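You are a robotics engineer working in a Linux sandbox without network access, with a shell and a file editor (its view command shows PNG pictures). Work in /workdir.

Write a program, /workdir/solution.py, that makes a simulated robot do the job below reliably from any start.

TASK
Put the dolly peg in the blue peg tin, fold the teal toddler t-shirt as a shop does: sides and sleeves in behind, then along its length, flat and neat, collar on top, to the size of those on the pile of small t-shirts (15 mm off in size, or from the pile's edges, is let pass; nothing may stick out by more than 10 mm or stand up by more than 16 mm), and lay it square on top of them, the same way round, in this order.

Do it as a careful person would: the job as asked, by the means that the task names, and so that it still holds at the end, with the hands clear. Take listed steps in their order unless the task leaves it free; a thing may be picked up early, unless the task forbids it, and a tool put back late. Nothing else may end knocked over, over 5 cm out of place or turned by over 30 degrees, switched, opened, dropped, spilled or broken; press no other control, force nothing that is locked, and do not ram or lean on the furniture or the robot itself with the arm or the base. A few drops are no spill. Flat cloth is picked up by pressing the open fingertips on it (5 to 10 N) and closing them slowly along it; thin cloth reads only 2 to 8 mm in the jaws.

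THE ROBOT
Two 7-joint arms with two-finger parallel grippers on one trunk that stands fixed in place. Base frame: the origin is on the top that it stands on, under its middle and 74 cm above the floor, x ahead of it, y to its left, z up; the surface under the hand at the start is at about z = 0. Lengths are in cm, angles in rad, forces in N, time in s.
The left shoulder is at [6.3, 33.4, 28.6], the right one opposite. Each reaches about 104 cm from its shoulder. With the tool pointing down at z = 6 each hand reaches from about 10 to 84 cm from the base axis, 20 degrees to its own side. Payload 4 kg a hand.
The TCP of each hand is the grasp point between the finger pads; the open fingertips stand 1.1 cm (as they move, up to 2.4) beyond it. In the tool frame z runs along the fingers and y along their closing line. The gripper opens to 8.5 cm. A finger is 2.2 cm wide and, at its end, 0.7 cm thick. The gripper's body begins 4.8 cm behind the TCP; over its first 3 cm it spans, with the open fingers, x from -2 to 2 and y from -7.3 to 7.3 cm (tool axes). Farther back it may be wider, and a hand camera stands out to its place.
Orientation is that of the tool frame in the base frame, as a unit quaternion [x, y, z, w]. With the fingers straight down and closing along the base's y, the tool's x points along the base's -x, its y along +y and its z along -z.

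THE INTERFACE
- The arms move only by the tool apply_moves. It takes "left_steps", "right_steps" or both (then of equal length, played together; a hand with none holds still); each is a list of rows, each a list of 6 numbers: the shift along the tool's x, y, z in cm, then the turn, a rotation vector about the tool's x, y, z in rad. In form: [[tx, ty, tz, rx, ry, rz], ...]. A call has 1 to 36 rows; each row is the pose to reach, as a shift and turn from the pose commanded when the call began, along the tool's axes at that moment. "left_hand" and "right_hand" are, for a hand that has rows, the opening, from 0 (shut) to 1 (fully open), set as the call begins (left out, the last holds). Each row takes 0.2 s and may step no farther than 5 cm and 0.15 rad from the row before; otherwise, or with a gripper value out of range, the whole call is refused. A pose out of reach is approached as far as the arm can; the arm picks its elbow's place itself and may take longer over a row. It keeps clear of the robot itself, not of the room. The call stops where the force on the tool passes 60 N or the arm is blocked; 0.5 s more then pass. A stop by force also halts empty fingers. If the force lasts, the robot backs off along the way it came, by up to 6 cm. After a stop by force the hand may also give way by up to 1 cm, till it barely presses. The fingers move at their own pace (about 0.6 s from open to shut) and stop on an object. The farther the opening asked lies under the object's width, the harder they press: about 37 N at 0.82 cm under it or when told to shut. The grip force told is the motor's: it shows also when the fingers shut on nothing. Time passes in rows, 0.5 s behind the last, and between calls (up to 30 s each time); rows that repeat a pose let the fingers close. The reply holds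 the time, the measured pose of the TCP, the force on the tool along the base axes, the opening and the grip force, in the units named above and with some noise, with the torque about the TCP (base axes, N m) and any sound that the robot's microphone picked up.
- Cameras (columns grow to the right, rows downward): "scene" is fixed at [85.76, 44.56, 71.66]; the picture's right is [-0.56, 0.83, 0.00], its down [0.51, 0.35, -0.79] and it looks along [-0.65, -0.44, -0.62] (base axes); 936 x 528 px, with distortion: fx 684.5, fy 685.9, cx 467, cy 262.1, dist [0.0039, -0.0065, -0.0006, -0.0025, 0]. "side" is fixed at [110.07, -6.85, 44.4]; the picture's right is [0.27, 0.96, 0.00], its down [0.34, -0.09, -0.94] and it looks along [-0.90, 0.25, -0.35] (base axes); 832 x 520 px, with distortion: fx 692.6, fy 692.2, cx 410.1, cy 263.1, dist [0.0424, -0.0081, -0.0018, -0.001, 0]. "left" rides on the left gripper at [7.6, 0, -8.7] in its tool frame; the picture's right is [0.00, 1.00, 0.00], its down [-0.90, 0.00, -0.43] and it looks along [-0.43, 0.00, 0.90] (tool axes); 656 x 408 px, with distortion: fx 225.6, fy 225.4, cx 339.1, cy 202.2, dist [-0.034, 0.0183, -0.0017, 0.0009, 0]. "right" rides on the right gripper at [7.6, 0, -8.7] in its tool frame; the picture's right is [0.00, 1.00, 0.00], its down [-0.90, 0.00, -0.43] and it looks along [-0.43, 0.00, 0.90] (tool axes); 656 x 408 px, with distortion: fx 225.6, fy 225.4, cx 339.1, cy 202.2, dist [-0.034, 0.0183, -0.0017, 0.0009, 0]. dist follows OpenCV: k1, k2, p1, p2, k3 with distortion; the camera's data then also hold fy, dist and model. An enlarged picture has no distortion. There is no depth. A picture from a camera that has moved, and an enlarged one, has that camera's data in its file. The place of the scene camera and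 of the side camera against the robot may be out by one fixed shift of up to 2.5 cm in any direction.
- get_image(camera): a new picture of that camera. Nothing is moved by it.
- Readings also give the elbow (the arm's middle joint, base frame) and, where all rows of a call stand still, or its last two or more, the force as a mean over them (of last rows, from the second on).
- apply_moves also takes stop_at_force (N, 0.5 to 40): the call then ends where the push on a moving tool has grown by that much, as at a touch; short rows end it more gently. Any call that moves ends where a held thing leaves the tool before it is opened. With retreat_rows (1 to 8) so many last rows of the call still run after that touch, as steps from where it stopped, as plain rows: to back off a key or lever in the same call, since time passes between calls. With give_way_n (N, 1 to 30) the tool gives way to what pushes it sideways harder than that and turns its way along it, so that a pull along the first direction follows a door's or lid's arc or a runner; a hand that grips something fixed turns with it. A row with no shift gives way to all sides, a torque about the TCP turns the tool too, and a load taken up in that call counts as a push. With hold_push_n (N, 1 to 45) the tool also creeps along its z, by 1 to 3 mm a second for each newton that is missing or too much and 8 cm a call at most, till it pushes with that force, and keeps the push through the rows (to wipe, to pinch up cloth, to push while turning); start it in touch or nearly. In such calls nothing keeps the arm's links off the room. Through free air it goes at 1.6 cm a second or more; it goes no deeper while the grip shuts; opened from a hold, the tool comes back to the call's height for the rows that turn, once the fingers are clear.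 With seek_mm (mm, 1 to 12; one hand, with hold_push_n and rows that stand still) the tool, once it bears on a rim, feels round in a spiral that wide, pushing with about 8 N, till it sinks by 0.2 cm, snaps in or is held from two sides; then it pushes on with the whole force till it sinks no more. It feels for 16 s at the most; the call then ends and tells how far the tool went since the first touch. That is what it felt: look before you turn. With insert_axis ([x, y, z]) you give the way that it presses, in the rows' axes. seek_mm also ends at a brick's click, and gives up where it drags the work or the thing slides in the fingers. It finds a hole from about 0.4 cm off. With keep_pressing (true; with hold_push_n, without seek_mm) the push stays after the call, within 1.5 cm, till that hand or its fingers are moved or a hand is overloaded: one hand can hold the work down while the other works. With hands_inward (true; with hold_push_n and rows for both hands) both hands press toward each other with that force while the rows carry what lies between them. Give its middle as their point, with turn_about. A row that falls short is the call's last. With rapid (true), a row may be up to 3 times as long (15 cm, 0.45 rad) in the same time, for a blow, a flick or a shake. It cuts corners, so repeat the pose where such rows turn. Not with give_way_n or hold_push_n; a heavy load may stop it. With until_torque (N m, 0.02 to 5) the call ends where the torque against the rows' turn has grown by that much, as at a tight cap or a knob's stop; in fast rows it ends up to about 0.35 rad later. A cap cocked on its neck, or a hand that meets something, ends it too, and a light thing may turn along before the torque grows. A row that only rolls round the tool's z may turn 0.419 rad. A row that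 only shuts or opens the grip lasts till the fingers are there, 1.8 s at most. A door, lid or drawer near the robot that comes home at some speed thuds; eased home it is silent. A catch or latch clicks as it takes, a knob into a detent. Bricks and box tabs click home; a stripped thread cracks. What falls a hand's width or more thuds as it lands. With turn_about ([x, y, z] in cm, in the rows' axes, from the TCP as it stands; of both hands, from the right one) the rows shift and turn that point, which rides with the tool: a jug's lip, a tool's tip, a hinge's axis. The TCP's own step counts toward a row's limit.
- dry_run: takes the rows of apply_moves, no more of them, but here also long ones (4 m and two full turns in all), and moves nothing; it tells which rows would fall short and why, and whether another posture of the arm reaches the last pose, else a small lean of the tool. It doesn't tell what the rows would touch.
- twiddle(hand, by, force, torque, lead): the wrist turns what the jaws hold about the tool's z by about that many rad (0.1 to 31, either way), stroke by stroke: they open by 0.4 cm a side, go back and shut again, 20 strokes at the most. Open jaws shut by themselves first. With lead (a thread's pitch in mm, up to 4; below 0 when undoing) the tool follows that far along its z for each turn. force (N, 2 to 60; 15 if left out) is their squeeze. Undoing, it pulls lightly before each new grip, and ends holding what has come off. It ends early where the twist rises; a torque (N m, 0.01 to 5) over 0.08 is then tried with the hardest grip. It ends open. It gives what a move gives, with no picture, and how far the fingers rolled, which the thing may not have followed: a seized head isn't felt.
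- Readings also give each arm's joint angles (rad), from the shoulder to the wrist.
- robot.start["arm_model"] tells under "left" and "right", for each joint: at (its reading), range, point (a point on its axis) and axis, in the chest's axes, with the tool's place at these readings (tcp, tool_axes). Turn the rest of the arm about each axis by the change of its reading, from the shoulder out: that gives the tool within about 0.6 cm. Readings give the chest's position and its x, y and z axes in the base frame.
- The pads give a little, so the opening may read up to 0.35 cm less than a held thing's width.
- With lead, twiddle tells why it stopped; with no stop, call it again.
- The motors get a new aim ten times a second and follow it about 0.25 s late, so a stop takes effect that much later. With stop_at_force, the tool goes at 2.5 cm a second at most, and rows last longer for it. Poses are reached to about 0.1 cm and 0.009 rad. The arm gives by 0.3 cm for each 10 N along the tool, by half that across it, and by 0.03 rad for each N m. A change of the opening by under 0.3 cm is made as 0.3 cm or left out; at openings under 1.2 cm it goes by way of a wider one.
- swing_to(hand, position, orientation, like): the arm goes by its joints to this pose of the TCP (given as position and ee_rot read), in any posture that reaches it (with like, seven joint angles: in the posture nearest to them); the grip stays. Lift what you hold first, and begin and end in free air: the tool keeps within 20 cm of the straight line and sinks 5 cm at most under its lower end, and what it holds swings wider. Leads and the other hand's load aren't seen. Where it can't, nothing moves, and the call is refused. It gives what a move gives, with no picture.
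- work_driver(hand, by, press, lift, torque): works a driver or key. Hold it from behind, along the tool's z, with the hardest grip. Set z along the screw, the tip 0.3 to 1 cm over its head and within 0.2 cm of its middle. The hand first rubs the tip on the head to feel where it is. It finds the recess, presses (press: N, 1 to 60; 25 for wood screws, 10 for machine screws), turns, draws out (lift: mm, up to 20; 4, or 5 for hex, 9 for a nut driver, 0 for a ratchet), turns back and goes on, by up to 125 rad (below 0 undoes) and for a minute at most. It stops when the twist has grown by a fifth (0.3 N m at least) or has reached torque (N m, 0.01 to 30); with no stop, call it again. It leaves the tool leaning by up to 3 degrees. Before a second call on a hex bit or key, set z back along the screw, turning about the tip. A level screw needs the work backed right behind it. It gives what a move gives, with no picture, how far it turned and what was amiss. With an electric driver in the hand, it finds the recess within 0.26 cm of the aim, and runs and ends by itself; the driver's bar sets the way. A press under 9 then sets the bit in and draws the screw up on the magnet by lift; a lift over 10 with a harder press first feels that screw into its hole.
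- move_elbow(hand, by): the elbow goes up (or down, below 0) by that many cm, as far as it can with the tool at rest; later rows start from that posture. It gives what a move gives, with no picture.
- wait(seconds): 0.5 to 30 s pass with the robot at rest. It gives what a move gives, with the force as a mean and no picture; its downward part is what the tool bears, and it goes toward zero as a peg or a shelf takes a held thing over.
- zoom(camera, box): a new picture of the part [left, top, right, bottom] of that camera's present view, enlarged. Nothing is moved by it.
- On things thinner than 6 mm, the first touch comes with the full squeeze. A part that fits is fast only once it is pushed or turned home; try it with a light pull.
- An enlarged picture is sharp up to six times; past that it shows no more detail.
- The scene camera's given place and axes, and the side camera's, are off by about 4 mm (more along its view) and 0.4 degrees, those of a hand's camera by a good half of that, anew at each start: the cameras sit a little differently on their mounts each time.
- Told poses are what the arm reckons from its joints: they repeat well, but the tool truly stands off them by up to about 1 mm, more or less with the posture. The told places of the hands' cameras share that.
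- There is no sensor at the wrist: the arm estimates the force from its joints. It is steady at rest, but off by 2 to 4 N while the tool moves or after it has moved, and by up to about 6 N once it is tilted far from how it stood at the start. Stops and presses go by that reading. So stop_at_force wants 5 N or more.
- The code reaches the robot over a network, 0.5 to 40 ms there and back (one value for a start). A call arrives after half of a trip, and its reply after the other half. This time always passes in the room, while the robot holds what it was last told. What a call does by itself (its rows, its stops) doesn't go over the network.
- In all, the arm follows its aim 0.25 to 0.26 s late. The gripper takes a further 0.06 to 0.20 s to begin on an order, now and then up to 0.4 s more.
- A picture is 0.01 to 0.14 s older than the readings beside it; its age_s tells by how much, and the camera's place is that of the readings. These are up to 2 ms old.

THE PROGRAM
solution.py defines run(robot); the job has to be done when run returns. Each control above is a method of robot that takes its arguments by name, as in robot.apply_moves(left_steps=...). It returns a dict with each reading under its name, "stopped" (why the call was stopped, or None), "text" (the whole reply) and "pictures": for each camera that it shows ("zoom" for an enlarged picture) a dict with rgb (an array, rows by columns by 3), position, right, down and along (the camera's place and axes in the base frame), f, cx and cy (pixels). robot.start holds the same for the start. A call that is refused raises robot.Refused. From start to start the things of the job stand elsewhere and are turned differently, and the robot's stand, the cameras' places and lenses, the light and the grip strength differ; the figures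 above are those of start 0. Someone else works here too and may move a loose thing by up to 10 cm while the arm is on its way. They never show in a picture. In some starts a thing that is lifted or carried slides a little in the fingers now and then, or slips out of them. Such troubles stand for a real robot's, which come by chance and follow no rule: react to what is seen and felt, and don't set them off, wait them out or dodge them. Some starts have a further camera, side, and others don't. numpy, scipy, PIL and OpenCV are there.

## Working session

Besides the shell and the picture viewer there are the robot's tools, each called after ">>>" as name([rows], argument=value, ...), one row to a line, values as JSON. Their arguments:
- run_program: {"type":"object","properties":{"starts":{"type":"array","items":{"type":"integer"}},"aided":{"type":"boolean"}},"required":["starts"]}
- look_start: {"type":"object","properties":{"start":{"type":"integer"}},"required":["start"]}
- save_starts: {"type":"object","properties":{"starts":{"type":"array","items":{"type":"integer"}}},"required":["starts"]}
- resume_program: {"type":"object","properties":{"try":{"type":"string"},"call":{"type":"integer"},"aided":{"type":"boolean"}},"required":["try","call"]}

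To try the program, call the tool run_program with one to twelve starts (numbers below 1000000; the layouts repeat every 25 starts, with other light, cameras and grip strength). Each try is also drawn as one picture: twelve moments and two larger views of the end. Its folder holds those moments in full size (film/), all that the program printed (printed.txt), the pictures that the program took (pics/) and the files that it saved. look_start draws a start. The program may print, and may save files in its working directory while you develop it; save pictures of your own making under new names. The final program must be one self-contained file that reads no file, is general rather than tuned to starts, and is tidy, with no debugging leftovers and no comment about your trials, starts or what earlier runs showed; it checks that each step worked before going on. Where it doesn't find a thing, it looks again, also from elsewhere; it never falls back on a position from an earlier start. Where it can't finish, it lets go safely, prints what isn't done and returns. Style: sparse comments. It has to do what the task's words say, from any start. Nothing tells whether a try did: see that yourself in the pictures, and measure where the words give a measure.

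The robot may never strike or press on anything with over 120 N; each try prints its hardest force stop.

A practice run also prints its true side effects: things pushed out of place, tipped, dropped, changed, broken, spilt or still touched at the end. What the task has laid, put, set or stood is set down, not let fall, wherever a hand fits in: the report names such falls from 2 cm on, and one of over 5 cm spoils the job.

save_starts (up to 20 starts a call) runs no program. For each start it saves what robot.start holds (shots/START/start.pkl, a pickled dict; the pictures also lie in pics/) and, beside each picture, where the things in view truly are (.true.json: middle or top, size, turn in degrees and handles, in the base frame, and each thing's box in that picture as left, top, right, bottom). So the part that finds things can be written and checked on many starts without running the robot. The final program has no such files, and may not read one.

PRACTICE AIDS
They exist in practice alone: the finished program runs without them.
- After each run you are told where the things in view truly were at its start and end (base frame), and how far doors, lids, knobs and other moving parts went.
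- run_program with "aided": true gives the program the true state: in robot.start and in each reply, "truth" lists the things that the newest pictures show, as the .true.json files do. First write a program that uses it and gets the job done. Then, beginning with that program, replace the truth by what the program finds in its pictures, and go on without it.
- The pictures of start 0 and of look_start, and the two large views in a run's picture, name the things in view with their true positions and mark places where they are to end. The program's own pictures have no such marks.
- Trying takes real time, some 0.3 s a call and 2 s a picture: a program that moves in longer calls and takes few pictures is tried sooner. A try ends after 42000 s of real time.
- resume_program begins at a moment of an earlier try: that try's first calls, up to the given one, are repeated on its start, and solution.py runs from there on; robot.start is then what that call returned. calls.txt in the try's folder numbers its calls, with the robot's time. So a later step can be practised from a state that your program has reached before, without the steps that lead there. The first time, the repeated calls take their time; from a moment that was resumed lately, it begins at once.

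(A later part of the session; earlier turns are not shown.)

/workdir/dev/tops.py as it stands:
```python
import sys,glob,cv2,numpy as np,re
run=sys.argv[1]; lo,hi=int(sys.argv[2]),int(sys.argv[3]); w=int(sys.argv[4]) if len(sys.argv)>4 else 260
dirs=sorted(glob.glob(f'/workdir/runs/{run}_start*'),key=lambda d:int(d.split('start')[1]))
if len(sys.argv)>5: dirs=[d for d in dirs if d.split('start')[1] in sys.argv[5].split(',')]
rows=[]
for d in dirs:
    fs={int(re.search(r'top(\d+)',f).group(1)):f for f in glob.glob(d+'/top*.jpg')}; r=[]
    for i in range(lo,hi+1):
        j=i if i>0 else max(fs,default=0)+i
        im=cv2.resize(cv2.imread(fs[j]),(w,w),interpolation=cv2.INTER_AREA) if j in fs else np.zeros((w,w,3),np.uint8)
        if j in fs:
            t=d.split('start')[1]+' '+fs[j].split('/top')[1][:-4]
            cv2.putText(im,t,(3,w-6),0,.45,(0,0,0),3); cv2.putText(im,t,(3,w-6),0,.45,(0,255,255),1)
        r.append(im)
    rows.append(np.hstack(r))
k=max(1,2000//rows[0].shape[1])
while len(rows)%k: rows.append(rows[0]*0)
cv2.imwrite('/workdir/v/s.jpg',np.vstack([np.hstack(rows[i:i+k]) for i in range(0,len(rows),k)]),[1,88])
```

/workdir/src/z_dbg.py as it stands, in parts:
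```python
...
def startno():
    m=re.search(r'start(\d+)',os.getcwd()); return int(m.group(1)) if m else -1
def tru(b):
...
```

>>> run_program(starts=[302,309,312,322,324,313,308,323,314,316,303,300], aided=true)

```text
start 302: the program ran to its end; ended at 476 s after 219 calls; force stops 0; side effects: none; picture: runs/014_start302/film.png
truly, at the start (base frame, cm): dolly peg middle [44.8, -16.9, 0.8], turned -115.0 degrees; peg tin top [59.0, -24.9, 0.4], turned -72.0 degrees; teal toddler t-shirt middle [37.8, -0.4, 2.3], its own corners (two of the hem, then the upper outer ends) [[28.7, -0.1, 0.2], [34.0, -7.5, 1.5], [41.0, -10.3, 1.1], [36.9, 10.3, 0.1]], the middle of its top edge [47.4, -6.3, 1.5], 24% lying open; blue peg tin middle [59.0, -24.9, 1.8], turned -72.0 degrees; folded red t-shirt middle [21.6, -17.6, 3.0], turned -91.0 degrees; folded cream t-shirt middle [22.2, -18.3, 1.0], turned -93.0 degrees; green tape gun middle [37.9, 44.2, 2.9], turned 5.0 degrees
truly, at the end (base frame, cm): dolly peg middle [59.1, -25.2, 1.2], turned -73.0 degrees; peg tin top [59.0, -24.9, 0.4], turned -72.0 degrees; teal toddler t-shirt middle [41.5, 2.2, 1.6], its own corners (two of the hem, then the upper outer ends) [[51.8, -2.0, 0.3], [62.9, 0.5, 0.3], [41.7, -0.8, 0.1], [30.7, -1.9, 0.1]], the middle of its top edge [30.3, 8.5, 1.3], 39% lying open
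truly, parts that move: brown carton right wall turns from 90 (shut) to 0 (open) degrees: 2 at the start, 2 to 2 on the way, 2 at the end; brown carton right top flap turns from 90 (shut) to 0 (open) degrees: -0 at the start, -0 to -0 on the way, -0 at the end; brown carton back wall turns from 90 (shut) to 0 (open) degrees: 178 at the start, 178 to 178 on the way, 178 at the end; brown carton right bottom flap turns from 90 (shut) to 0 (open) degrees: -0 at the start, -0 to -0 on the way, -0 at the end; brown carton back top flap turns from 90 (shut) to 0 (open) degrees: 0 at the start, 0 to 0 on the way, 0 at the end; brown carton back bottom flap turns from 90 (shut) to 0 (open) degrees: 0 at the start, 0 to 0 on the way, 0 at the end
Not finished (dev limit): the t-shirt is not neatly folded on the pile.

start 309: the program ran to its end; ended at 482 s after 215 calls; force stops 0; side effects: none; picture: runs/014_start309/film.png
truly, at the start (base frame, cm): dolly peg middle [37.0, -20.4, 0.8], turned -100.0 degrees; peg tin top [54.0, -18.1, 0.4], turned 110.0 degrees; teal toddler t-shirt middle [21.4, 3.5, 2.3], its own corners (two of the hem, then the upper outer ends) [[12.8, 0.7, 0.2], [20.3, -4.5, 1.5], [27.8, -4.7, 1.1], [17.0, 13.3, 0.1]], the middle of its top edge [32.4, 1.2, 1.5], 24% lying open; folded red t-shirt middle [18.7, -15.8, 3.0], turned -79.0 degrees; folded cream t-shirt middle [19.4, -16.0, 1.0], turned -82.0 degrees; blue peg tin middle [54.0, -18.1, 1.8], turned 110.0 degrees
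truly, at the end (base frame, cm): dolly peg middle [54.0, -18.4, 1.2], turned -70.0 degrees; peg tin top [54.0, -18.1, 0.4], turned 110.0 degrees; teal toddler t-shirt middle [38.6, 9.7, 0.7], its own corners (two of the hem, then the upper outer ends) [[50.7, 26.7, 1.7], [59.3, 10.9, 1.2], [38.9, -11.6, 0.1], [35.8, 1.4, 2.6]], the middle of its top edge [34.3, 8.0, 0.6], 60% lying open
truly, parts that move: brown carton right top flap turns from 90 (shut) to 0 (open) degrees: -0 at the start, -0 to -0 on the way, -0 at the end; brown carton back top flap turns from 90 (shut) to 0 (open) degrees: 0 at the start, 0 to 0 on the way, 0 at the end; brown carton right wall turns from 90 (shut) to 0 (open) degrees: 2 at the start, 2 to 2 on the way, 2 at the end; brown carton back wall turns from 90 (shut) to 0 (open) degrees: 178 at the start, 178 to 178 on the way, 178 at the end; brown carton right bottom flap turns from 90 (shut) to 0 (open) degrees: -0 at the start, -0 to -0 on the way, -0 at the end; brown carton back bottom flap turns from 90 (shut) to 0 (open) degrees: 0 at the start, 0 to 0 on the way, 0 at the end
Not finished (dev limit): the t-shirt is not neatly folded on the pile.

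start 312: the program ran to its end; ended at 525 s after 239 calls; force stops 0; side effects: none; picture: runs/014_start312/film.png
truly, at the start (base frame, cm): dolly peg middle [47.3, -39.7, 0.8], turned -67.0 degrees; peg tin top [59.9, -29.5, 0.4], turned -115.0 degrees; teal toddler t-shirt middle [38.8, -4.7, 2.3], its own corners (two of the hem, then the upper outer ends) [[30.9, -9.2, 0.2], [39.3, -12.7, 1.5], [46.7, -11.5, 1.1], [32.5, 4.0, 0.1]], the middle of its top edge [50.1, -4.8, 1.5], 24% lying open; folded red t-shirt middle [29.1, -31.1, 3.0], turned -59.0 degrees; blue peg tin middle [59.9, -29.5, 1.8], turned -115.0 degrees; folded cream t-shirt middle [29.8, -31.5, 1.0], turned -61.0 degrees
truly, at the end (base frame, cm): dolly peg middle [59.4, -29.5, 1.2], turned -114.0 degrees; peg tin top [59.9, -29.5, 0.4], turned -115.0 degrees; teal toddler t-shirt middle [42.1, 3.3, 0.8], its own corners (two of the hem, then the upper outer ends) [[58.2, 14.2, 3.8], [59.2, 2.1, 0.2], [35.5, -16.8, 0.7], [38.7, -4.2, 2.5]], the middle of its top edge [39.0, 4.8, 0.6], 55% lying open; folded red t-shirt middle [29.1, -31.1, 3.0], turned -59.0 degrees; folded cream t-shirt middle [29.8, -31.5, 1.0], turned -61.0 degrees
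truly, parts that move: brown carton back wall turns from 90 (shut) to 0 (open) degrees: 178 at the start, 178 to 178 on the way, 178 at the end; brown carton right wall turns from 90 (shut) to 0 (open) degrees: 2 at the start, 2 to 2 on the way, 2 at the end; brown carton back top flap turns from 90 (shut) to 0 (open) degrees: 0 at the start, 0 to 0 on the way, 0 at the end; brown carton right top flap turns from 90 (shut) to 0 (open) degrees: -0 at the start, -0 to -0 on the way, -0 at the end; brown carton back bottom flap turns from 90 (shut) to 0 (open) degrees: 0 at the start, 0 to 0 on the way, 0 at the end; brown carton right bottom flap turns from 90 (shut) to 0 (open) degrees: -0 at the start, -0 to -0 on the way, -0 at the end; brown carton front top flap turns from 90 (shut) to 0 (open) degrees: 0 at the start, 0 to 0 on the way, 0 at the end; brown carton left wall turns from 90 (shut) to 0 (open) degrees: 2 at the start, 2 to 2 on the way, 2 at the end
Not finished (dev limit): the t-shirt is not neatly folded on the pile.

start 322: the program ran to its end; ended at 396 s after 201 calls; force stops 0; side effects: none; picture: runs/014_start322/film.png
truly, at the start (base frame, cm): dolly peg middle [45.1, -41.7, 0.8], turned -78.0 degrees; peg tin top [48.9, -27.7, 0.4], turned -93.0 degrees; teal toddler t-shirt middle [34.9, -8.0, 2.3], its own corners (two of the hem, then the upper outer ends) [[26.0, -10.0, 0.2], [33.0, -15.9, 1.5], [40.4, -16.8, 1.1], [31.4, 2.1, 0.1]], the middle of its top edge [45.6, -11.4, 1.5], 24% lying open; folded red t-shirt middle [25.8, -36.1, 3.0], turned -94.0 degrees; folded cream t-shirt middle [26.3, -36.8, 1.0], turned -96.0 degrees; blue peg tin middle [48.9, -27.7, 1.8], turned -93.0 degrees
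truly, at the end (base frame, cm): dolly peg middle [48.6, -27.5, 1.2], turned -93.0 degrees; peg tin top [48.9, -27.7, 0.4], turned -93.0 degrees; teal toddler t-shirt middle [38.5, -1.5, 1.5], its own corners (two of the hem, then the upper outer ends) [[19.1, -2.1, 0.2], [37.9, -8.7, 0.2], [60.2, 4.9, 0.1], [21.3, -9.1, 1.1]], the middle of its top edge [37.1, 5.4, 0.2], 38% lying open; brown carton back top flap middle [38.4, 56.5, 1.1], turned to 0.0 degrees (shut 90.0, open 0.0); brown carton back wall middle [29.5, 56.5, 1.1], turned to 178.0 degrees (shut 90.0, open 0.0); brown carton right wall middle [29.5, 53.0, 0.4], turned to 2.0 degrees (shut 90.0, open 0.0); green tape gun middle [32.9, 34.2, 2.9], turned 5.0 degrees; brown carton back bottom flap middle [20.6, 56.5, 1.1], turned to 0.0 degrees (shut 90.0, open 0.0); brown carton right bottom flap middle [21.0, 53.0, 0.4], turned to -0.0 degrees (shut 90.0, open 0.0); brown carton front top flap middle [38.4, 71.5, 0.2], turned to 0.0 degrees (shut 90.0, open 0.0); brown carton left top flap middle [38.0, 75.0, 0.8], turned to 0.0 degrees (shut 90.0, open 0.0)
truly, parts that move: brown carton back top flap turns from 90 (shut) to 0 (open) degrees: 0 at the start, 0 to 0 on the way, 0 at the end; brown carton right top flap turns from 90 (shut) to 0 (open) degrees: -0 at the start, -0 to -0 on the way, -0 at the end; brown carton back wall turns from 90 (shut) to 0 (open) degrees: 178 at the start, 178 to 178 on the way, 178 at the end; brown carton right wall turns from 90 (shut) to 0 (open) degrees: 2 at the start, 2 to 2 on the way, 2 at the end; brown carton right bottom flap turns from 90 (shut) to 0 (open) degrees: -0 at the start, -0 to -0 on the way, -0 at the end; brown carton back bottom flap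 turns from 90 (shut) to 0 (open) degrees: 0 at the start, 0 to 0 on the way, 0 at the end; brown carton front top flap turns from 90 (shut) to 0 (open) degrees: 0 at the start, 0 to 0 on the way, 0 at the end; brown carton left top flap turns from 90 (shut) to 0 (open) degrees: 0 at the start, 0 to 0 on the way, 0 at the end
Not finished (dev limit): the t-shirt is not neatly folded on the pile.

start 324: the program ran to its end; ended at 705 s after 308 calls; force stops 0; side effects: none; picture: runs/014_start324/film.png
truly, at the start (base frame, cm): dolly peg middle [46.0, -41.2, 0.8], turned -105.0 degrees; peg tin top [57.6, -29.2, 0.4], turned -126.0 degrees; teal toddler t-shirt middle [38.6, -4.1, 2.3], its own corners (two of the hem, then the upper outer ends) [[29.5, -3.7, 0.2], [34.8, -11.2, 1.5], [41.8, -14.0, 1.1], [37.8, 6.7, 0.1]], the middle of its top edge [48.1, -10.0, 1.5], 24% lying open; blue peg tin middle [57.6, -29.2, 1.8], turned -126.0 degrees; folded red t-shirt middle [28.3, -29.4, 3.0], turned -61.0 degrees; folded cream t-shirt middle [29.0, -29.6, 1.0], turned -64.0 degrees
truly, at the end (base frame, cm): dolly peg middle [57.6, -29.7, 1.2], turned -127.0 degrees; peg tin top [57.6, -29.2, 0.4], turned -126.0 degrees; teal toddler t-shirt middle [19.9, 4.0, 1.6], its own corners (two of the hem, then the upper outer ends) [[12.0, 3.2, 0.2], [30.2, -4.9, 0.6], [12.1, 0.5, 2.7], [31.0, 22.0, 1.5]], the middle of its top edge [23.0, 0.7, 4.1], 35% lying open; brown carton back wall middle [34.5, 56.5, 1.1], turned to 178.0 degrees (shut 90.0, open 0.0); brown carton back top flap middle [43.4, 56.5, 1.1], turned to 0.0 degrees (shut 90.0, open 0.0); brown carton right top flap middle [43.0, 53.0, 0.4], turned to -0.0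 degrees (shut 90.0, open 0.0); green tape gun middle [37.9, 34.2, 2.9], turned 5.0 degrees; brown carton back bottom flap middle [25.6, 56.5, 1.1], turned to 0.0 degrees (shut 90.0, open 0.0); brown carton front top flap middle [43.4, 71.5, 0.2], turned to 0.0 degrees (shut 90.0, open 0.0); brown carton left wall middle [34.5, 75.0, 0.8], turned to 2.0 degrees (shut 90.0, open 0.0); brown carton left top flap middle [43.0, 75.0, 0.8], turned to 0.0 degrees (shut 90.0, open 0.0); brown carton left bottom flap middle [26.0, 75.0, 0.8], turned to 0.0 degrees (shut 90.0, open 0.0)
truly, parts that move: brown carton back wall turns from 90 (shut) to 0 (open) degrees: 178 at the start, 178 to 178 on the way, 178 at the end; brown carton right wall turns from 90 (shut) to 0 (open) degrees: 2 at the start, 2 to 2 on the way, 2 at the end; brown carton back top flap turns from 90 (shut) to 0 (open) degrees: 0 at the start, 0 to 0 on the way, 0 at the end; brown carton right top flap turns from 90 (shut) to 0 (open) degrees: -0 at the start, -0 to -0 on the way, -0 at the end; brown carton back bottom flap turns from 90 (shut) to 0 (open) degrees: 0 at the start, 0 to 0 on the way, 0 at the end; brown carton right bottom flap turns from 90 (shut) to 0 (open) degrees: -0 at the start, -0 to -0 on the way, -0 at the end; brown carton front top flap turns from 90 (shut) to 0 (open) degrees: 0 at the start, 0 to 0 on the way, 0 at the end; brown carton front bottom flap turns from 90 (shut) to 0 (open) degrees: 0 at the start, 0 to 0 on the way, 0 at the end
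Not finished (dev limit): the t-shirt is not neatly folded on the pile.

start 313: the program ran to its end; ended at 569 s after 213 calls; force stops 0; side effects: none; picture: runs/014_start313/film.png
truly, at the start (base frame, cm): dolly peg middle [41.9, 39.6, 0.8], turned 73.0 degrees; peg tin top [20.2, 53.4, 0.4], turned 77.0 degrees; teal toddler t-shirt middle [25.1, 13.1, 2.3], its own corners (two of the hem, then the upper outer ends) [[33.9, 11.1, 0.2], [30.2, 19.4, 1.5], [23.9, 23.5, 1.1], [23.8, 2.5, 0.1]], the middle of its top edge [16.9, 20.8, 1.5], 24% lying open; folded red t-shirt middle [50.1, 20.2, 3.0], turned 13.0 degrees; folded cream t-shirt middle [50.8, 20.3, 1.0], turned 10.0 degrees; blue peg tin middle [20.2, 53.4, 1.8], turned 77.0 degrees
truly, at the end (base frame, cm): dolly peg middle [20.2, 53.7, 1.2], turned 76.0 degrees; peg tin top [20.2, 53.4, 0.4], turned 77.0 degrees; teal toddler t-shirt middle [32.9, 6.8, 0.5], its own corners (two of the hem, then the upper outer ends) [[35.2, 32.7, 0.6], [23.3, 6.9, 1.4], [46.9, -13.6, 1.2], [12.9, 12.4, 0.3]], the middle of its top edge [27.5, -6.5, 0.2], 64% lying open; blue peg tin middle [20.2, 53.4, 1.8], turned 77.0 degrees
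truly, parts that move: brown carton right bottom flap turns from 90 (shut) to 0 (open) degrees: -0 at the start, -0 to -0 on the way, -0 at the end; brown carton right wall turns from 90 (shut) to 0 (open) degrees: 2 at the start, 2 to 2 on the way, 2 at the end; brown carton back bottom flap turns from 90 (shut) to 0 (open) degrees: 0 at the start, 0 to 0 on the way, 0 at the end; brown carton right top flap turns from 90 (shut) to 0 (open) degrees: -0 at the start, -0 to -0 on the way, -0 at the end; brown carton back wall turns from 90 (shut) to 0 (open) degrees: 178 at the start, 178 to 178 on the way, 178 at the end
Not finished (dev limit): the t-shirt is not neatly folded on the pile.

start 308: the program ran to its end; ended at 494 s after 216 calls; force stops 0; side effects: none; picture: runs/014_start308/film.png
truly, at the start (base frame, cm): dolly peg middle [54.8, 14.5, 0.8], turned 22.0 degrees; peg tin top [45.0, 27.4, 0.4], turned -18.0 degrees; teal toddler t-shirt middle [19.3, -4.7, 2.3], its own corners (two of the hem, then the upper outer ends) [[17.8, -13.6, 0.2], [25.9, -9.4, 1.5], [29.6, -2.9, 1.1], [8.6, -4.0, 0.1]], the middle of its top edge [26.5, 4.0, 1.5], 24% lying open; folded red t-shirt middle [49.2, -8.3, 3.0], turned 4.0 degrees; folded cream t-shirt middle [49.8, -7.6, 1.0], turned 1.0 degrees; blue peg tin middle [45.0, 27.4, 1.8], turned -18.0 degrees
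truly, at the end (base frame, cm): dolly peg middle [45.0, 27.4, 1.2], turned -18.0 degrees; peg tin top [45.0, 27.4, 0.4], turned -18.0 degrees; teal toddler t-shirt middle [32.6, 4.6, 0.8], its own corners (two of the hem, then the upper outer ends) [[24.3, -11.9, 0.7], [14.0, -4.5, 0.2], [24.4, 22.8, 1.0], [32.3, 15.2, 2.1]], the middle of its top edge [38.7, 6.6, 0.1], 55% lying open; blue peg tin middle [45.0, 27.4, 1.8], turned -18.0 degrees
Not finished (dev limit): the t-shirt is not neatly folded on the pile.

start 323: the program ran to its end; ended at 464 s after 215 calls; force stops 0; side effects: none; picture: runs/014_start323/film.png
truly, at the start (base frame, cm): dolly peg middle [54.6, 8.0, 0.8], turned -157.0 degrees; peg tin top [53.7, 21.1, 0.4], turned -35.0 degrees; teal toddler t-shirt middle [20.0, 6.4, 2.3], its own corners (two of the hem, then the upper outer ends) [[25.5, -0.9, 0.2], [28.0, 7.9, 1.5], [25.8, 15.1, 1.1], [12.2, -0.9, 0.1]], the middle of its top edge [18.7, 17.6, 1.5], 24% lying open; folded red t-shirt middle [49.5, -14.0, 3.0], turned 2.0 degrees; folded cream t-shirt middle [50.2, -13.3, 1.0], turned 0.0 degrees; blue peg tin middle [53.7, 21.1, 1.8], turned -35.0 degrees
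truly, at the end (base frame, cm): dolly peg middle [53.4, 20.7, 1.2], turned 144.0 degrees; peg tin top [53.7, 21.1, 0.4], turned -35.0 degrees; teal toddler t-shirt middle [29.3, -1.5, 0.7], its own corners (two of the hem, then the upper outer ends) [[16.7, 18.6, 1.0], [7.5, -8.6, 0.7], [33.6, -25.4, 0.7], [45.0, 16.2, 0.2]], the middle of its top edge [40.3, -6.3, 0.2], 80% lying open
Not finished (dev limit): the t-shirt is not neatly folded on the pile.

start 314: the program ran to its end; ended at 506 s after 224 calls; force stops 0; side effects: none; picture: runs/014_start314/film.png
truly, at the start (base frame, cm): dolly peg middle [42.7, -6.4, 0.8], turned -51.0 degrees; peg tin top [48.3, 6.8, 0.4], turned -13.0 degrees; teal toddler t-shirt middle [16.7, 5.7, 2.3], its own corners (two of the hem, then the upper outer ends) [[14.0, -3.1, 0.2], [22.6, 0.2, 1.5], [27.1, 6.2, 1.1], [6.1, 7.6, 0.1]], the middle of its top edge [24.9, 13.4, 1.5], 24% lying open; folded red t-shirt middle [29.3, -15.7, 3.0], turned -50.0 degrees; folded cream t-shirt middle [30.1, -15.9, 1.0], turned -52.0 degrees; blue peg tin middle [48.3, 6.8, 1.8], turned -13.0 degrees
truly, at the end (base frame, cm): dolly peg middle [48.6, 7.0, 1.2], turned -13.0 degrees; peg tin top [48.3, 6.8, 0.4], turned -13.0 degrees; teal toddler t-shirt middle [26.0, 8.7, 1.6], its own corners (two of the hem, then the upper outer ends) [[14.1, -3.1, 0.2], [23.0, 9.3, 0.2], [42.9, 25.5, 1.2], [17.7, -3.2, 0.2]], the middle of its top edge [34.3, 11.2, 0.2], 35% lying open
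Not finished (dev limit): the t-shirt is not neatly folded on the pile.

start 316: the program ran to its end; ended at 484 s after 226 calls; force stops 0; side effects: none; picture: runs/014_start316/film.png
truly, at the start (base frame, cm): dolly peg middle [47.5, -3.6, 0.8], turned 141.0 degrees; peg tin top [53.0, 8.3, 0.4], turned -73.0 degrees; teal toddler t-shirt middle [10.7, 12.6, 2.3], its own corners (two of the hem, then the upper outer ends) [[7.4, 4.2, 0.2], [16.2, 6.7, 1.5], [21.1, 12.3, 1.1], [0.4, 15.4, 0.1]], the middle of its top edge [19.5, 19.7, 1.5], 24% lying open; blue peg tin middle [53.0, 8.3, 1.8], turned -73.0 degrees; folded red t-shirt middle [25.8, -12.7, 3.0], turned -30.0 degrees; folded cream t-shirt middle [26.4, -12.3, 1.0], turned -32.0 degrees
truly, at the end (base frame, cm): dolly peg middle [53.1, 8.3, 1.2], turned 107.0 degrees; peg tin top [53.0, 8.3, 0.4], turned -73.0 degrees; teal toddler t-shirt middle [23.1, 22.1, 0.5], its own corners (two of the hem, then the upper outer ends) [[30.6, -0.4, 0.2], [44.9, 24.2, 1.0], [26.7, 46.5, 1.1], [5.3, 7.9, 0.4]], the middle of its top edge [23.0, 23.0, 0.6], 73% lying open
Not finished (dev limit): the t-shirt is not neatly folded on the pile.

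start 303: the program ran to its end; ended at 583 s after 250 calls; force stops 0; side effects: none; picture: runs/014_start303/film.png
truly, at the start (base frame, cm): dolly peg middle [49.0, -4.2, 0.8], turned -53.0 degrees; peg tin top [48.9, 13.3, 0.4], turned -58.0 degrees; teal toddler t-shirt middle [18.5, 3.2, 2.3], its own corners (two of the hem, then the upper outer ends) [[13.3, -4.3, 0.2], [22.4, -3.8, 1.5], [28.5, 0.5, 1.1], [9.0, 8.3, 0.1]], the middle of its top edge [28.7, 8.0, 1.5], 24% lying open; folded red t-shirt middle [30.3, -14.7, 3.0], turned -68.0 degrees; blue peg tin middle [48.9, 13.3, 1.8], turned -58.0 degrees; folded cream t-shirt middle [30.9, -15.4, 1.0], turned -70.0 degrees
truly, at the end (base frame, cm): dolly peg middle [48.8, 13.1, 1.2], turned -58.0 degrees; peg tin top [48.9, 13.3, 0.4], turned -58.0 degrees; teal toddler t-shirt middle [26.7, 10.6, 1.2], its own corners (two of the hem, then the upper outer ends) [[17.6, 18.5, 0.2], [42.4, 27.6, 0.6], [26.4, 16.1, 0.1], [18.6, -11.6, 1.6]], the middle of its top edge [18.7, 5.5, 0.2], 44% lying open
Not finished (dev limit): the t-shirt is not neatly folded on the pile.

start 300: the program ran to its end; ended at 531 s after 232 calls; force stops 0; side effects: none; picture: runs/014_start300/film.png
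truly, at the start (base frame, cm): dolly peg middle [49.2, -2.4, 0.8], turned -30.0 degrees; peg tin top [42.7, 11.6, 0.4], turned 165.0 degrees; teal toddler t-shirt middle [10.7, 15.0, 2.3], its own corners (two of the hem, then the upper outer ends) [[6.9, 6.7, 0.2], [15.8, 8.7, 1.5], [21.1, 14.0, 1.1], [0.6, 18.4, 0.1]], the middle of its top edge [20.0, 21.4, 1.5], 24% lying open; folded red t-shirt middle [27.5, -19.0, 3.0], turned -65.0 degrees; folded cream t-shirt middle [28.1, -19.6, 1.0], turned -68.0 degrees; blue peg tin middle [42.7, 11.6, 1.8], turned 165.0 degrees
truly, at the end (base frame, cm): peg tin top [42.7, 11.6, 0.4], turned 165.0 degrees; teal toddler t-shirt middle [40.6, 9.7, 2.0], its own corners (two of the hem, then the upper outer ends) [[57.7, 3.0, 0.8], [52.7, -7.0, 0.2], [24.2, -1.1, 0.3], [30.8, 8.8, 1.1]], the middle of its top edge [29.1, 21.8, 0.2], 59% lying open; folded red t-shirt middle [27.5, -19.0, 3.0], turned -65.0 degrees
Not finished (dev limit): the t-shirt is not neatly folded on the pile.
```

```bash
cd /workdir; for s in 302 309 312 322 324 313 308 323 314 316 303 300; do echo -n "$s: "; grep -E "^MOVE|NO ROUTE|pinch False|carry False|^end" runs/014_start$s/log.txt | sed -E 's/.*(pinch False|carry False).*/\1/; s/MOVE //; s/ +NO ROUTE.*/NR/' | tr '\n' ' '; echo; done; python3 dev/tops.py 014 1 12 165
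```

```text
302: kite hung side kite kite kite hung hung carry False kite kite kite end 2735 
309: kite hung side kite kite hung side kite hung hung side end 2715 
312: kite hung side strip packet NR side kite hung side kite hung side end 2818 
322: kite kite hung kite hung hung kite hung pinch False hung pinch False hung pinch False hung pinch False end 1954 
324: kite hung side side kite hung side side strip packet NR side side NR hung carry False end 3074 
313: kite hung side side NR kite NR kite pinch False strip NR side NR kite NR kite carry False side NR kite NR kite hung side NR hung side kite hung end 2866 
308: kite hung side kite hung hung side kite hung hung side end 2817 
323: kite kite kite kite kite hung hung side kite kite hung end 2697 
314: kite hung side side NR kite kite hung side NR hung carry False kite kite kite kite end 2958 
316: kite hung kite hung kite hung NR kite NR kite hung kite hung kite hung end 2444 
303: kite hung side strip packet NR kite kite hung NR kite NR kite hung hung side kite end 2880 
300: kite hung side strip packet NR kite hung kite hung kite hung side carry False end 2844 
```

View /workdir/v/s.jpg

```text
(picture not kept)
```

```bash
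cd /workdir; cat > dev/pick.py <<'EOF'
import sys,glob,cv2,numpy as np,re
# pick.py RUN width cols  start:n,start:n,... | stage
run=sys.argv[1]; w=int(sys.argv[2]); k=int(sys.argv[3]); fs=[]
for a in sys.argv[4].split(','):
    if ':' in a:
        s,n=a.split(':'); fs+=glob.glob(f'/workdir/runs/{run}_start{s}/top{n}_*.jpg')
    else: fs+=sorted(glob.glob(f'/workdir/runs/{run}_start*/top*_{a}.jpg'),key=lambda f:[int(x) for x in re.findall(r'\d+',f)])
ims=[]
for f in fs:
    im=cv2.resize(cv2.imread(f),(w,w),interpolation=cv2.INTER_AREA); t=re.search(r'start(\d+)',f).group(1)+' '+f.split('/top')[1][:-4]
    cv2.putText(im,t,(3,w-6),0,.5,(0,0,0),3); cv2.putText(im,t,(3,w-6),0,.5,(0,255,255),1); ims.append(im)
while len(ims)%k: ims.append(ims[0]*0)
cv2.imwrite('/workdir/v/s.jpg',np.vstack([np.hstack(ims[i:i+k]) for i in range(0,len(ims),k)]),[1,90])
EOF
python3 dev/pick.py 014 390 5 side,strip; cut -c1-330 runs/014_start312/log.txt | head -70
```

```text
variant {'EDGE_YAW': 1.5707963267948966, 'PITCH': 0.55, 'ARCH': 0.45, 'STACK_PITCH': 0.6}
tin [59.58, -29.56] 65.0 [8.1, 15.1] true [59.9, -29.5, 1.8] -115.0 [15.0, 8.0, 3.5]
peg seen [46.9, -39.8] 292 true {'name': 'dolly peg', 'centre': [47.3, -39.7, 0.8], 'size': [9.0, 1.4, 1.5], 'yaw': -67.0, 'tilt': 0, 'foot_top_z': [0.0, 1.5]}
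[   75r  50.6s]    GO CUT STOP  | l [36.0, 50.0, 34.4] w8.52 g0.1 F[0.3, 0.3, -2.6] | r [59.2, -30.0, 3.1] w1.4 g19.5 F[1.4, -0.6, 2.6]
        tee [[30.9,-9.2,0.2],[39.3,-12.7,1.5],[46.7,-11.5,1.1],[32.5,4.0,0.1]] neck [50.1,-4.8,1.5] top 6.0 open 0.24
[   77r  52.7s] peg move True  | l [36.0, 50.0, 34.4] w8.52 g0.0 F[0.5, 0.1, -2.6] | r [59.2, -30.0, 12.1] w2.6 g0.1 F[1.5, 1.5, 0.1]
        tee [[30.9,-9.2,0.2],[39.3,-12.7,1.5],[46.7,-11.5,1.1],[32.5,4.0,0.1]] neck [50.1,-4.8,1.5] top 6.0 open 0.24
tin [59.58, -29.56] 65.0 [8.1, 15.1] true [59.9, -29.5, 1.8] -115.0 [15.0, 8.0, 3.5]
in tin True
pile [28.66, -31.22] 31.2 [17.3, 19.1] true [29.1, -31.1, 3.0] -59.0 [18.0, 19.9, 2.0]
[   89r  63.2s] SEE 1 heap  | l [36.0, 50.0, 34.4] w8.52 g0.0 F[0.3, 0.1, -2.6] | r [34.2, -9.8, 48.2] w8.52 g0.1 F[0.7, -0.6, 0.2]
        tee [[30.9,-9.2,0.2],[39.3,-12.7,1.5],[46.7,-11.5,1.1],[32.5,4.0,0.1]] neck [50.1,-4.8,1.5] top 6.0 open 0.24
        area 276 print 0 block [39.5, -5.8] -21.8 size [14.5, 18.9] ragged 4.4 | true centre [38.8, -4.7, 2.3] size None yaw None
        lie [28.3, 4.3] 259 crease 5.7 0.4 misfit 3.41
MOVE kite
[  123r  76.6s]  pinch True {'right': [32.24, -13.97, 0.05, 4.28, 0.0, 0.0]}  | l [36.0, 50.0, 34.4] w8.52 g0.1 F[0.4, 0.1, -2.5] | r [32.4, -13.9, 2.6] w0.36 g30.6 F[1.6, 1.6, 5.7]
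        tee [[30.5,-10.2,0.2],[38.2,-12.6,0.5],[46.7,-11.5,1.1],[32.5,4.0,0.1]] neck [50.0,-4.8,1.5] top 5.8 open 0.23
        joints [[-0.339, 0.077, 0.197, 1.66, -0.014, 1.407, 0.019], [0.579, 0.585, -0.052, 2.264, 0.084, 0.284, 0.435]]
[  251r  87.2s]  carry True {'right': [63.0, -1.0, 0.5, 6.28, 0.0, 0.0]}  | l [36.0, 50.0, 34.4] w8.52 g0.0 F[0.4, 0.1, -2.7] | r [63.1, -1.0, 3.0] w0.36 g31.0 F[1.1, 0.0, 0.5]
        tee [[61.9,-4.8,0.5],[48.4,2.4,0.3],[23.4,0.2,0.4],[40.4,2.8,0.1]] neck [31.8,-4.4,0.2] top 5.1 open 0.32
   -> kite angle 0 place [42.0, -1.0] took 179r
[  275r  94.7s] SEE 2 kite  | l [36.0, 50.0, 34.4] w8.52 g0.0 F[0.3, 0.1, -2.8] | r [37.6, -5.1, 48.2] w8.48 g0.0 F[1.6, 1.0, 0.5]
        tee [[61.5,-5.2,0.3],[48.4,2.4,0.3],[23.4,0.3,0.3],[40.4,2.8,0.1]] neck [31.8,-4.4,0.2] top 5.0 open 0.32
        area 368 print 4 block [47.4, -1.5] 5.4 size [9.5, 33.4] ragged 9.7 | true centre [42.2, -1.9, 1.8] size None yaw None
        lie [43.3, -15.4] 103 crease -125.9 -0.8 misfit 2.23
MOVE hung
[  347r 111.0s]  pinch True {'left': [22.47, -2.72, 0.05, 3.47, 0.0, 0.0], 'right': [62.77, -1.61, 0.05, 3.46, 0.02, 0.01]}  | l [22.6, -2.8, 2.6] w0.36 g31.1 F[1.3, 0.9, 2.1] | r [62.8, -1.6, 2.7] w0.4 g31.1 F[2.2, -1.8, 5.3]
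        tee [[61.9,-3.4,0.1],[48.7,2.3,0.4],[23.7,-0.1,0.1],[40.4,2.8,0.1]] neck [31.7,-4.2,0.2] top 4.6 open 0.32
        joints [[1.016, 0.67, -0.162, 2.03, 0.223, 0.459, -1.676], [0.644, 1.075, 0.333, 1.026, -0.333, 1.065, -0.002]]
[  489r 120.4s]  carry True {'left': [51.0, 19.35, 0.5, 1.88, 0.0, 0.0], 'right': [51.0, -21.35, 0.5, 1.86, 0.0, -0.0]}  | l [51.0, 19.4, 3.0] w0.36 g30.7 F[-0.1, 0.1, 2.1] | r [51.0, -21.3, 2.9] w0.4 g30.7 F[-0.6, -0.1, 2.2]
        tee [[48.5,-20.9,0.2],[37.5,-8.0,0.2],[50.9,18.2,0.3],[23.1,-7.8,0.8]] neck [35.6,12.4,0.2] top 3.4 open 0.66
   -> hung angle 0 place [41.0, -1.0] took 257r
[  539r 129.2s] SEE 3 hung  | l [36.0, 50.0, 34.5] w3.04 g0.1 F[0.4, 0.3, -0.7] | r [36.6, -5.2, 48.2] w8.52 g0.2 F[0.6, 2.5, -0.3]
        tee [[47.7,-23.2,0.2],[37.6,-7.9,0.2],[50.1,18.3,0.9],[23.1,-7.8,0.8]] neck [35.5,12.4,0.2] top 2.8 open 0.69
        area 826 print 65 block [41.8, -0.6] 3.5 size [24.5, 24.3] ragged 10.9 | true centre [43.3, -1.3, 0.6] size None yaw None
        lie [46.7, -2.4] 130 crease -40.8 5.9 misfit 0.35
MOVE side
[  592r 147.7s]  pinch True {'right': [47.72, -21.85, 0.05, 4.55, 0.0, 0.0], 'left': [23.9, -8.45, 0.05, 3.59, 0.0, 0.0]}  | l [24.2, -8.5, 2.6] w0.33 g30.8 F[-1.1, -0.6, 2.8] | r [47.9, -21.8, 2.7] w0.36 g30.5 F[1.0, 2.4, 6.9]
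        tee [[47.7,-23.1,0.2],[37.6,-8.0,0.2],[50.1,18.3,0.9],[23.5,-8.8,0.1]] neck [35.2,12.0,0.2] top 2.9 open 0.67
        joints [[1.477, 0.768, 0.478, 1.848, -0.543, 0.653, -1.129], [0.248, 0.702, -0.005, 1.908, -0.01, 0.524, 1.168]]
[  750r 159.7s]  carry True {'right': [55.87, -13.79, 1.2, 3.75, 0.47, 0.29], 'left': [35.74, 6.04, 1.2, 2.79, 0.47, 0.28]}  | l [34.8, 5.4, 3.2] w0.33 g30.7 F[-1.4, 0.0, -0.8] | r [55.0, -14.4, 3.3] w0.33 g31.1 F[0.2, 0.9, 2.8]
        tee [[55.1,-14.4,0.4],[48.4,-21.5,0.9],[23.9,-3.3,0.7],[35.4,6.3,1.0]] neck [38.4,14.8,0.2] top 3.4 open 0.68
   -> side angle 120 place [39.5, -3.0] took 233r
[  778r 166.4s] SEE 4 side  | l [36.0, 50.0, 34.4] w3.0 g0.0 F[-0.4, -1.0, -1.8] | r [35.2, -7.1, 48.2] w8.52 g0.0 F[1.7, 0.1, -1.1]
        tee [[54.8,-14.5,0.3],[48.4,-21.5,0.9],[23.8,-3.8,0.7],[34.9,4.5,0.8]] neck [37.8,14.5,0.3] top 3.3 open 0.68
        area 812 print 0 block [43.6, -3.1] 130.8 size [21.0, 37.4] ragged 6.1 | true centre [44.3, -1.8, 0.7] size None yaw None
        lie [48.0, -0.9] 124 crease -3.0 6.0 misfit 0.33
MOVE strip
[  878r 181.0s]  pinch True {'right': [47.65, -21.58, 0.05, 1.47, -0.0, 0.0], 'left': [24.79, -4.47, 0.05, 3.5, 0.0, 0.0]}  | l [25.0, -4.5, 2.6] w0.4 g8.6 F[0.6, 0.1, 5.5] | r [47.7, -21.5, 2.6] w0.23 g7.3 F[0.2, 3.3, 5.2]
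        tee [[54.5,-14.9,0.4],[47.8,-20.9,1.7],[24.2,-4.7,0.1],[34.9,4.3,0.7]] neck [37.7,14.4,0.2] top 3.3 open 0.66
        joints [[1.703, 0.88, 0.935, 1.969, -0.986, 0.838, -0.557], [0.195, 0.709, -0.096, 1.904, 0.106, 0.529, -2.033]]
[  917r 183.2s]  carry True {'right': [45.86, -22.67, 1.4, 1.47, 0.43, 0.27], 'left': [41.23, 5.5, 1.4, 3.5, -0.47, -0.29]}  | l [42.4, 6.2, 3.5] w0.4 g8.1 F[0.0, -1.1, -0.2] | r [45.0, -23.2, 3.5] w0.23 g6.6 F[1.9, 0.5, 1.9]
        tee [[53.7,-16.1,0.4],[45.4,-22.5,2.9],[40.6,5.4,1.8],[35.3,4.4,0.9]] neck [38.3,14.3,0.2] top 3.8 open 0.53
   -> strip angle 124 place [48.0, -0.9] took 166r
[  952r 192.2s] SEE 5 strip  | l [36.0, 50.0, 34.5] w3.0 g0.1 F[0.2, -0.5, -0.1] | r [43.2, -4.6, 48.3] w8.52 g0.0 F[0.3, 0.8, -0.7]
        tee [[53.7,-16.1,0.4],[46.6,-23.0,1.0],[41.2,6.1,3.4],[35.2,4.4,0.8]] neck [38.3,14.3,0.2] top 3.8 open 0.53
        area 640 print 0 block [45.6, -2.6] 115.3 size [16.7, 38.9] ragged 1.6 | true centre [45.7, -1.7, 0.9] size None yaw None
        lie [51.6, 0.1] 299 crease 179.2 1.8 misfit 1.02
MOVE packet
   NO ROUTE [9.9, 9.9, 9.9, 9.9]
[  962r 198.6s] SEE 6 heap  | l [36.0, 50.0, 34.5] w3.0 g0.0 F[0.3, -0.4, 0.0] | r [40.7, -6.8, 48.2] w8.52 g0.0 F[0.3, 0.7, 0.0]
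        tee [[53.7,-16.1,0.4],[46.6,-23.0,1.0],[41.2,6.1,3.4],[35.2,4.4,0.8]] neck [38.3,14.3,0.2] top 3.8 open 0.53
        area 623 print 0 block [45.7, -2.4] 115.4 size [16.4, 38.4] ragged 1.7 | true centre [45.7, -1.7, 0.9] size None yaw None
        lie [51.7, 0.2] 298 crease 179.8 1.7 misfit 1.04
MOVE side
[ 1096r 223.3s]  pinch True {'left': [32.88, 8.25, 0.05, 3.05, 0.02, -0.0], 'right': [44.28, -17.71, 0.05, 3.35, -0.02, -0.0]}  | l [33.0, 8.1, 2.8] w0.36 g10.5 F[-1.9, -0.9, 7.3] | r [44.3, -17.6, 2.7] w0.4 g9.3 F[2.3, 0.8, 6.1]
        tee [[53.6,-15.9,0.4],[45.3,-21.4,1.3],[41.8,5.3,3.7],[35.2,5.0,0.5]] neck [37.8,13.5,0.2] top 4.1 open 0.52
        joints [[1.196, 0.689, 0.627, 2.154, -0.81, 0.525, 0.134], [-0.204, 0.927, -0.913, 1.93, 0.993, 0.841, -1.058]]
[ 1259r 235.2s]  carry True {'left': [34.25, 20.51, 1.2, 2.37, -0.55, -0.01], 'right': [41.77, -6.73, 1.2, 2.67, -0.55, -0.01]}  | l [35.6, 20.5, 3.3] w0.33 g9.0 F[-1.1, -1.5, 1.9] | r [43.2, -6.6, 3.4] w0.4 g8.7 F[-0.1, 3.4, 1.8]
        tee [[43.0,-17.2,1.6],[40.2,-9.3,2.3],[34.1,12.4,0.4],[54.8,11.4,0.6]] neck [33.3,21.7,0.1] top 3.4 open 0.52
```

View /workdir/v/s.jpg

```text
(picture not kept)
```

```bash
cd /workdir; ls runs | sed 's/_start.*//' | uniq -c | tr '\n' ' '; cat old/src_011/e7.py | head -120; ls runs/011_start2 | head -30; python3 dev/tops.py 011 1 10 190
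```

```text
      1 003       3 004       8 005       1 006       1 007       1 008      12 009      12 010      12 011       1 012       2 013      12 014 STARTS=[2+25*i for i in range(12)]
VAR=[dict(cl=c,op=o,pitch=p,ins=0.0) for c in('par','perp') for o in(2.0,3.0) for p in(0,0.6)]+[
     dict(cl='perp',op=3.0,pitch=0,ins=-1.0),dict(cl='perp',op=4.0,pitch=0,ins=-1.3),dict(cl='par',op=3.0,pitch=0.6,ins=-0.6),dict(cl='par',op=3.0,pitch=0.9,ins=0)]
N=[0]
def scan(b,c,tag,half=30,z=0.4):
    s=b.eye; o=OTHER[s]
    park=np.array([42,48 if o=='left' else -48.])
    b.go({h:pose(b.cmd[h],max(b.cmd[h][2],10),b.cmd[h][3],b.cmd[h][4:]) for h in SIDES})
    travel(b,{s:b.eye_pose(s,xy(c)+unit(xy(c)-b.arm[s].base)*2,56,0.25),o:pose(park,28,b.inward(o,park))},grip={s:8.5})
    show(b,'look '+tag)
    pic=b.picture(s); col=table_colour(pic)[0]
    zp=zoom_on(b,s,pic,c,half-3)
    cl=Cloth(View(zp,Grid(c,half,8),z,col))
    N[0]+=1; keep(f'v{N[0]}_{tag}',dict(pic=pic,zoom=zp,col=col,c=c,tee=tee(b)))
    g=Grid(c,27,14); im=View(zp,g,z,col).rgb[:,:,::-1].astype(np.uint8).copy()
    for x in range(-50,100,5):
        for y in range(-50,100,5):
            r,q=g.cells([x,y]).astype(int); cv2.circle(im,(q,r),1,(255,255,255),-1)
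            cv2.putText(im,str(y),(q-6,40),0,.45,(0,0,0),1); cv2.putText(im,str(x),(4,r+4),0,.45,(0,0,0),1)
    cv2.imwrite(f'top{N[0]}_{tag}.jpg',im)
    log('area',round(cl.area),'print',round(cl.print_area),tee(b) and tee(b)['corners'])
    return cl
def pinch(b,grips,opening,z=2.45):
    """grips: side -> pose at z=0"""
    up=lambda q,h: np.r_[q[:2],h,q[3:]]
    travel(b,{s:up(q,12) for s,q in grips.items()},{s:up(q,z+1.5) for s,q in grips.items()},grip={s:opening for s in grips})
    dz={s:-0.9*norm(q[4:])**2*0 for s,q in grips.items()}
    b.go({s:reachable(b,s,up(q,z+dz[s])) for s,q in grips.items()},step=0.8); show(b,'press')
    b.grip({s:0 for s in grips}); show(b,'shut')
def release(b,sides,opening=2.5):
    b.grip({s:opening for s in sides}); show(b,'open')
def assign(b,p,q):
    left=np.dot(p-q,[0,1])>0
    return ('left','right') if left else ('right','left')
def yaws(b,s,p0,closing,turn,ends):
    """camera heading for closing direction, such that after the turn it's still mid-range"""
    opts=[b.easy(s,p0,heading(closing)+k*math.pi/2,2*math.pi) for k in (1,-1)]
    return min(opts,key=lambda y:max([abs(y-b.inward(s,p0))]+[abs(y+turn-b.inward(s,p)) for p in ends]))
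def carry(b,pts,closings,ends,way,depth,opening,tag,pitch=0.0,inside=None,stretch=None):
    """pts/ends: side->xy; lay moving along way"""
    sides=list(pts)
    turn=wrap(heading(ends['left']-ends['right'])-math.pi/2)-wrap(heading(pts['left']-pts['right'])-math.pi/2) if len(sides)==2 else 0
    starts={s:ends[s]-way*(depth+2) for s in sides}
    y={s:yaws(b,s,pts[s],closings[s],turn,[ends[s],starts[s]]) for s in sides}
    pinch(b,{s:pose(pts[s],0,y[s]) for s in sides},opening)
    snap(b,*sides)
    top=depth+4
    ways=[]
    if len(sides)==2:
        m0,m1=sum(pts.values())/2,sum(starts.values())/2
        d0,d1=pts['left']-pts['right'],ends['left']-ends['right']
        for t,h in ((0,0.3),(0.33,0.7),(0.66,1),(1,1)):
            d=along(heading(d0)+turn*t)*(norm(d0)+(norm(d1)-norm(d0))*h)/2
            m=m0+(m1-m0)*t
            ways.append({s:pose(m+d*(1 if s=='left' else -1),top*h,y[s]+turn*t) for s in sides})
    else:
        s=sides[0]
        ways=[{s:pose(pts[s],top*.7,y[s])},{s:pose(starts[s],top,y[s])}]
    travel(b,*ways,rest=2); show(b,'hang')
    snap(b,'scene','side',*sides)
    Y={s:y[s]+turn for s in sides}
    travel(b,{s:pose(ends[s]-way*4,5.5,Y[s],-way*pitch) for s in sides},{s:pose(ends[s],2.8,Y[s],-way*pitch) for s in sides}); show(b,'laid')
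    release(b,sides)
def corner_pinch(V,corner,t,n):
    if V['cl']=='par': return corner+t*(V['op']/2+0.7)+n*(0.7+V['ins']),t
    return corner+t*1.2+n*(V['op']/2+0.4+V['ins']),n
def side_points(cl,V,c,a,k):
    e=along(a); w=left_of(e)*k
    H=cl.extreme(unit(w-e),placed([14.5*k,-18.5],c,a),6)
    S=cl.extreme(unit(w+0.5*e),placed([21.5*k,10],c,a),7)
    t=unit(-e-0.45*w); n=unit(-w+0.45*e)
    return corner_pinch(V,H,e,-w),corner_pinch(V,S,t,n),H,S
def fold(b,pts,closings,ends,opening,pitch,z0=2.45,z1=3.0,arc=0.55):
    sides=list(pts)
    y={s:yaws(b,s,pts[s],closings[s],0,[ends[s]]) for s in sides}
    way={s:unit(ends[s]-pts[s]) for s in sides}
    pinch(b,{s:pose(pts[s],0,y[s]) for s in sides},opening,z0)
    snap(b,*sides)
    ways=[]
    for th in np.linspace(0,math.pi,10)[1:]:
        f=(1-math.cos(th))/2
        ways.append({s:pose(pts[s]+(ends[s]-pts[s])*f,2.7+(z1-2.7)*f+math.sin(th)*(0.8+arc*norm(ends[s]-pts[s])/2),y[s],-way[s]*pitch*th/math.pi) for s in sides})
    travel(b,*ways,step=3); show(b,'folded')
    snap(b,*sides)
    release(b,sides,opening)
def run(robot):
    b=Bot(robot); V=VAR[STARTS.index(startno())]; log(V)
    T=dict(tru(b)); t=tee(b)
    for s,k in (('left',1),('right',-1)): b.swing(s,b.eye_pose(s,(38,26*k),58,0.3))
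    b.eye=min(SIDES[::-1],key=lambda s:round(table_colour(b.picture(s))[1],1))
    T.update(tru(b)); t=tee(b) or t
    C=np.array([43,10.]); E=math.radians(225)
    cl=scan(b,xy(t['centre']),'start',20,1.0); t=tee(b)
    c=xy(t['centre']); n=unit(xy(t['neck'])-c); m=left_of(n)
    carry(b,{'right':c-8.3*n+5.5*m},{'right':along(heading(n)+math.radians(60))},{'right':np.array([42,-10.])},np.array([0,-1.]),42,3,'kite')
    cl=scan(b,C,'kite')
    A,B=cl.extreme(np.array([0,-1.])),cl.extreme(np.array([0,1.])); u=unit(B-A); L=norm(B-A)-3
    carry(b,{'right':A+1.5*u,'left':B-1.5*u},{s:left_of(u) for s in SIDES},{'right':np.array([33,10-L/2]),'left':np.array([33,10+L/2])},np.array([-1.,0]),28,3,'diag')
    cl=scan(b,C,'diag')
    S=cl.extreme(np.array([1.,0])); ends=[cl.extreme(unit([-0.5,k])) for k in(1,-1)]; H=min(ends,key=lambda p:norm(p-S))
    log('S',S,'H',H,norm(S-H))
    ps,ph=S+1.4*unit(cl.middle-S),H+1.4*unit(cl.middle-H); sep=max(norm(ps-ph),26)
    hs,hh=assign(b,ps,ph)
    def ends_for(k,sep,hs,hh,ph=(13.5,-17),ps=(20,9)):
        eh,es=placed([ph[0]*k,ph[1]],C,E),placed([ps[0]*k,ps[1]],C,E)
        es=eh+unit(es-eh)*sep
        if hs=='left': eh,es=2*C-eh,2*C-es
        return {hh:eh,hs:es},left_of(along(E))*k*(-1 if hs=='left' else 1)
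    chir=lambda h,s,mid: np.sign(np.dot(left_of(s-h),h-mid))
    k=chir(ph,ps,cl.middle)
    if VAR.index(V)%4 in(1,2): k=-k
    ends,way=ends_for(k,sep,hs,hh)
    carry(b,{hs:ps,hh:ph},{hs:left_of(unit(cl.middle-S)),hh:left_of(unit(cl.middle-H))},ends,way,41,3,'side1')
    lead=way
    for i in range(3):
        cl=scan(b,C,f'side{i+1}')
        c,a,cost=cl.fit(SHIRT); log('fit',c.round(1),round(math.degrees(a)),round(cost,2))
        front=cl.print_area>8
        if i>=1 and not front and (cost<0.8 or i==2): break
        if i==2: return
calls.txt
film
film.png
log.txt
pics
printed.txt
solution.py
top10_end.jpg
top1_start.jpg
top2_kite.jpg
top3_diag.jpg
top4_side1.jpg
top5_side2.jpg
top6_side3.jpg
top7_fold.jpg
top8_fold.jpg
top9_packet.jpg
v10_end.pkl
v1_start.pkl
v2_kite.pkl
v3_diag.pkl
v4_side1.pkl
v5_side2.pkl
v6_side3.pkl
v7_fold.pkl
v8_fold.pkl
v9_packet.pkl
```

View /workdir/v/s.jpg

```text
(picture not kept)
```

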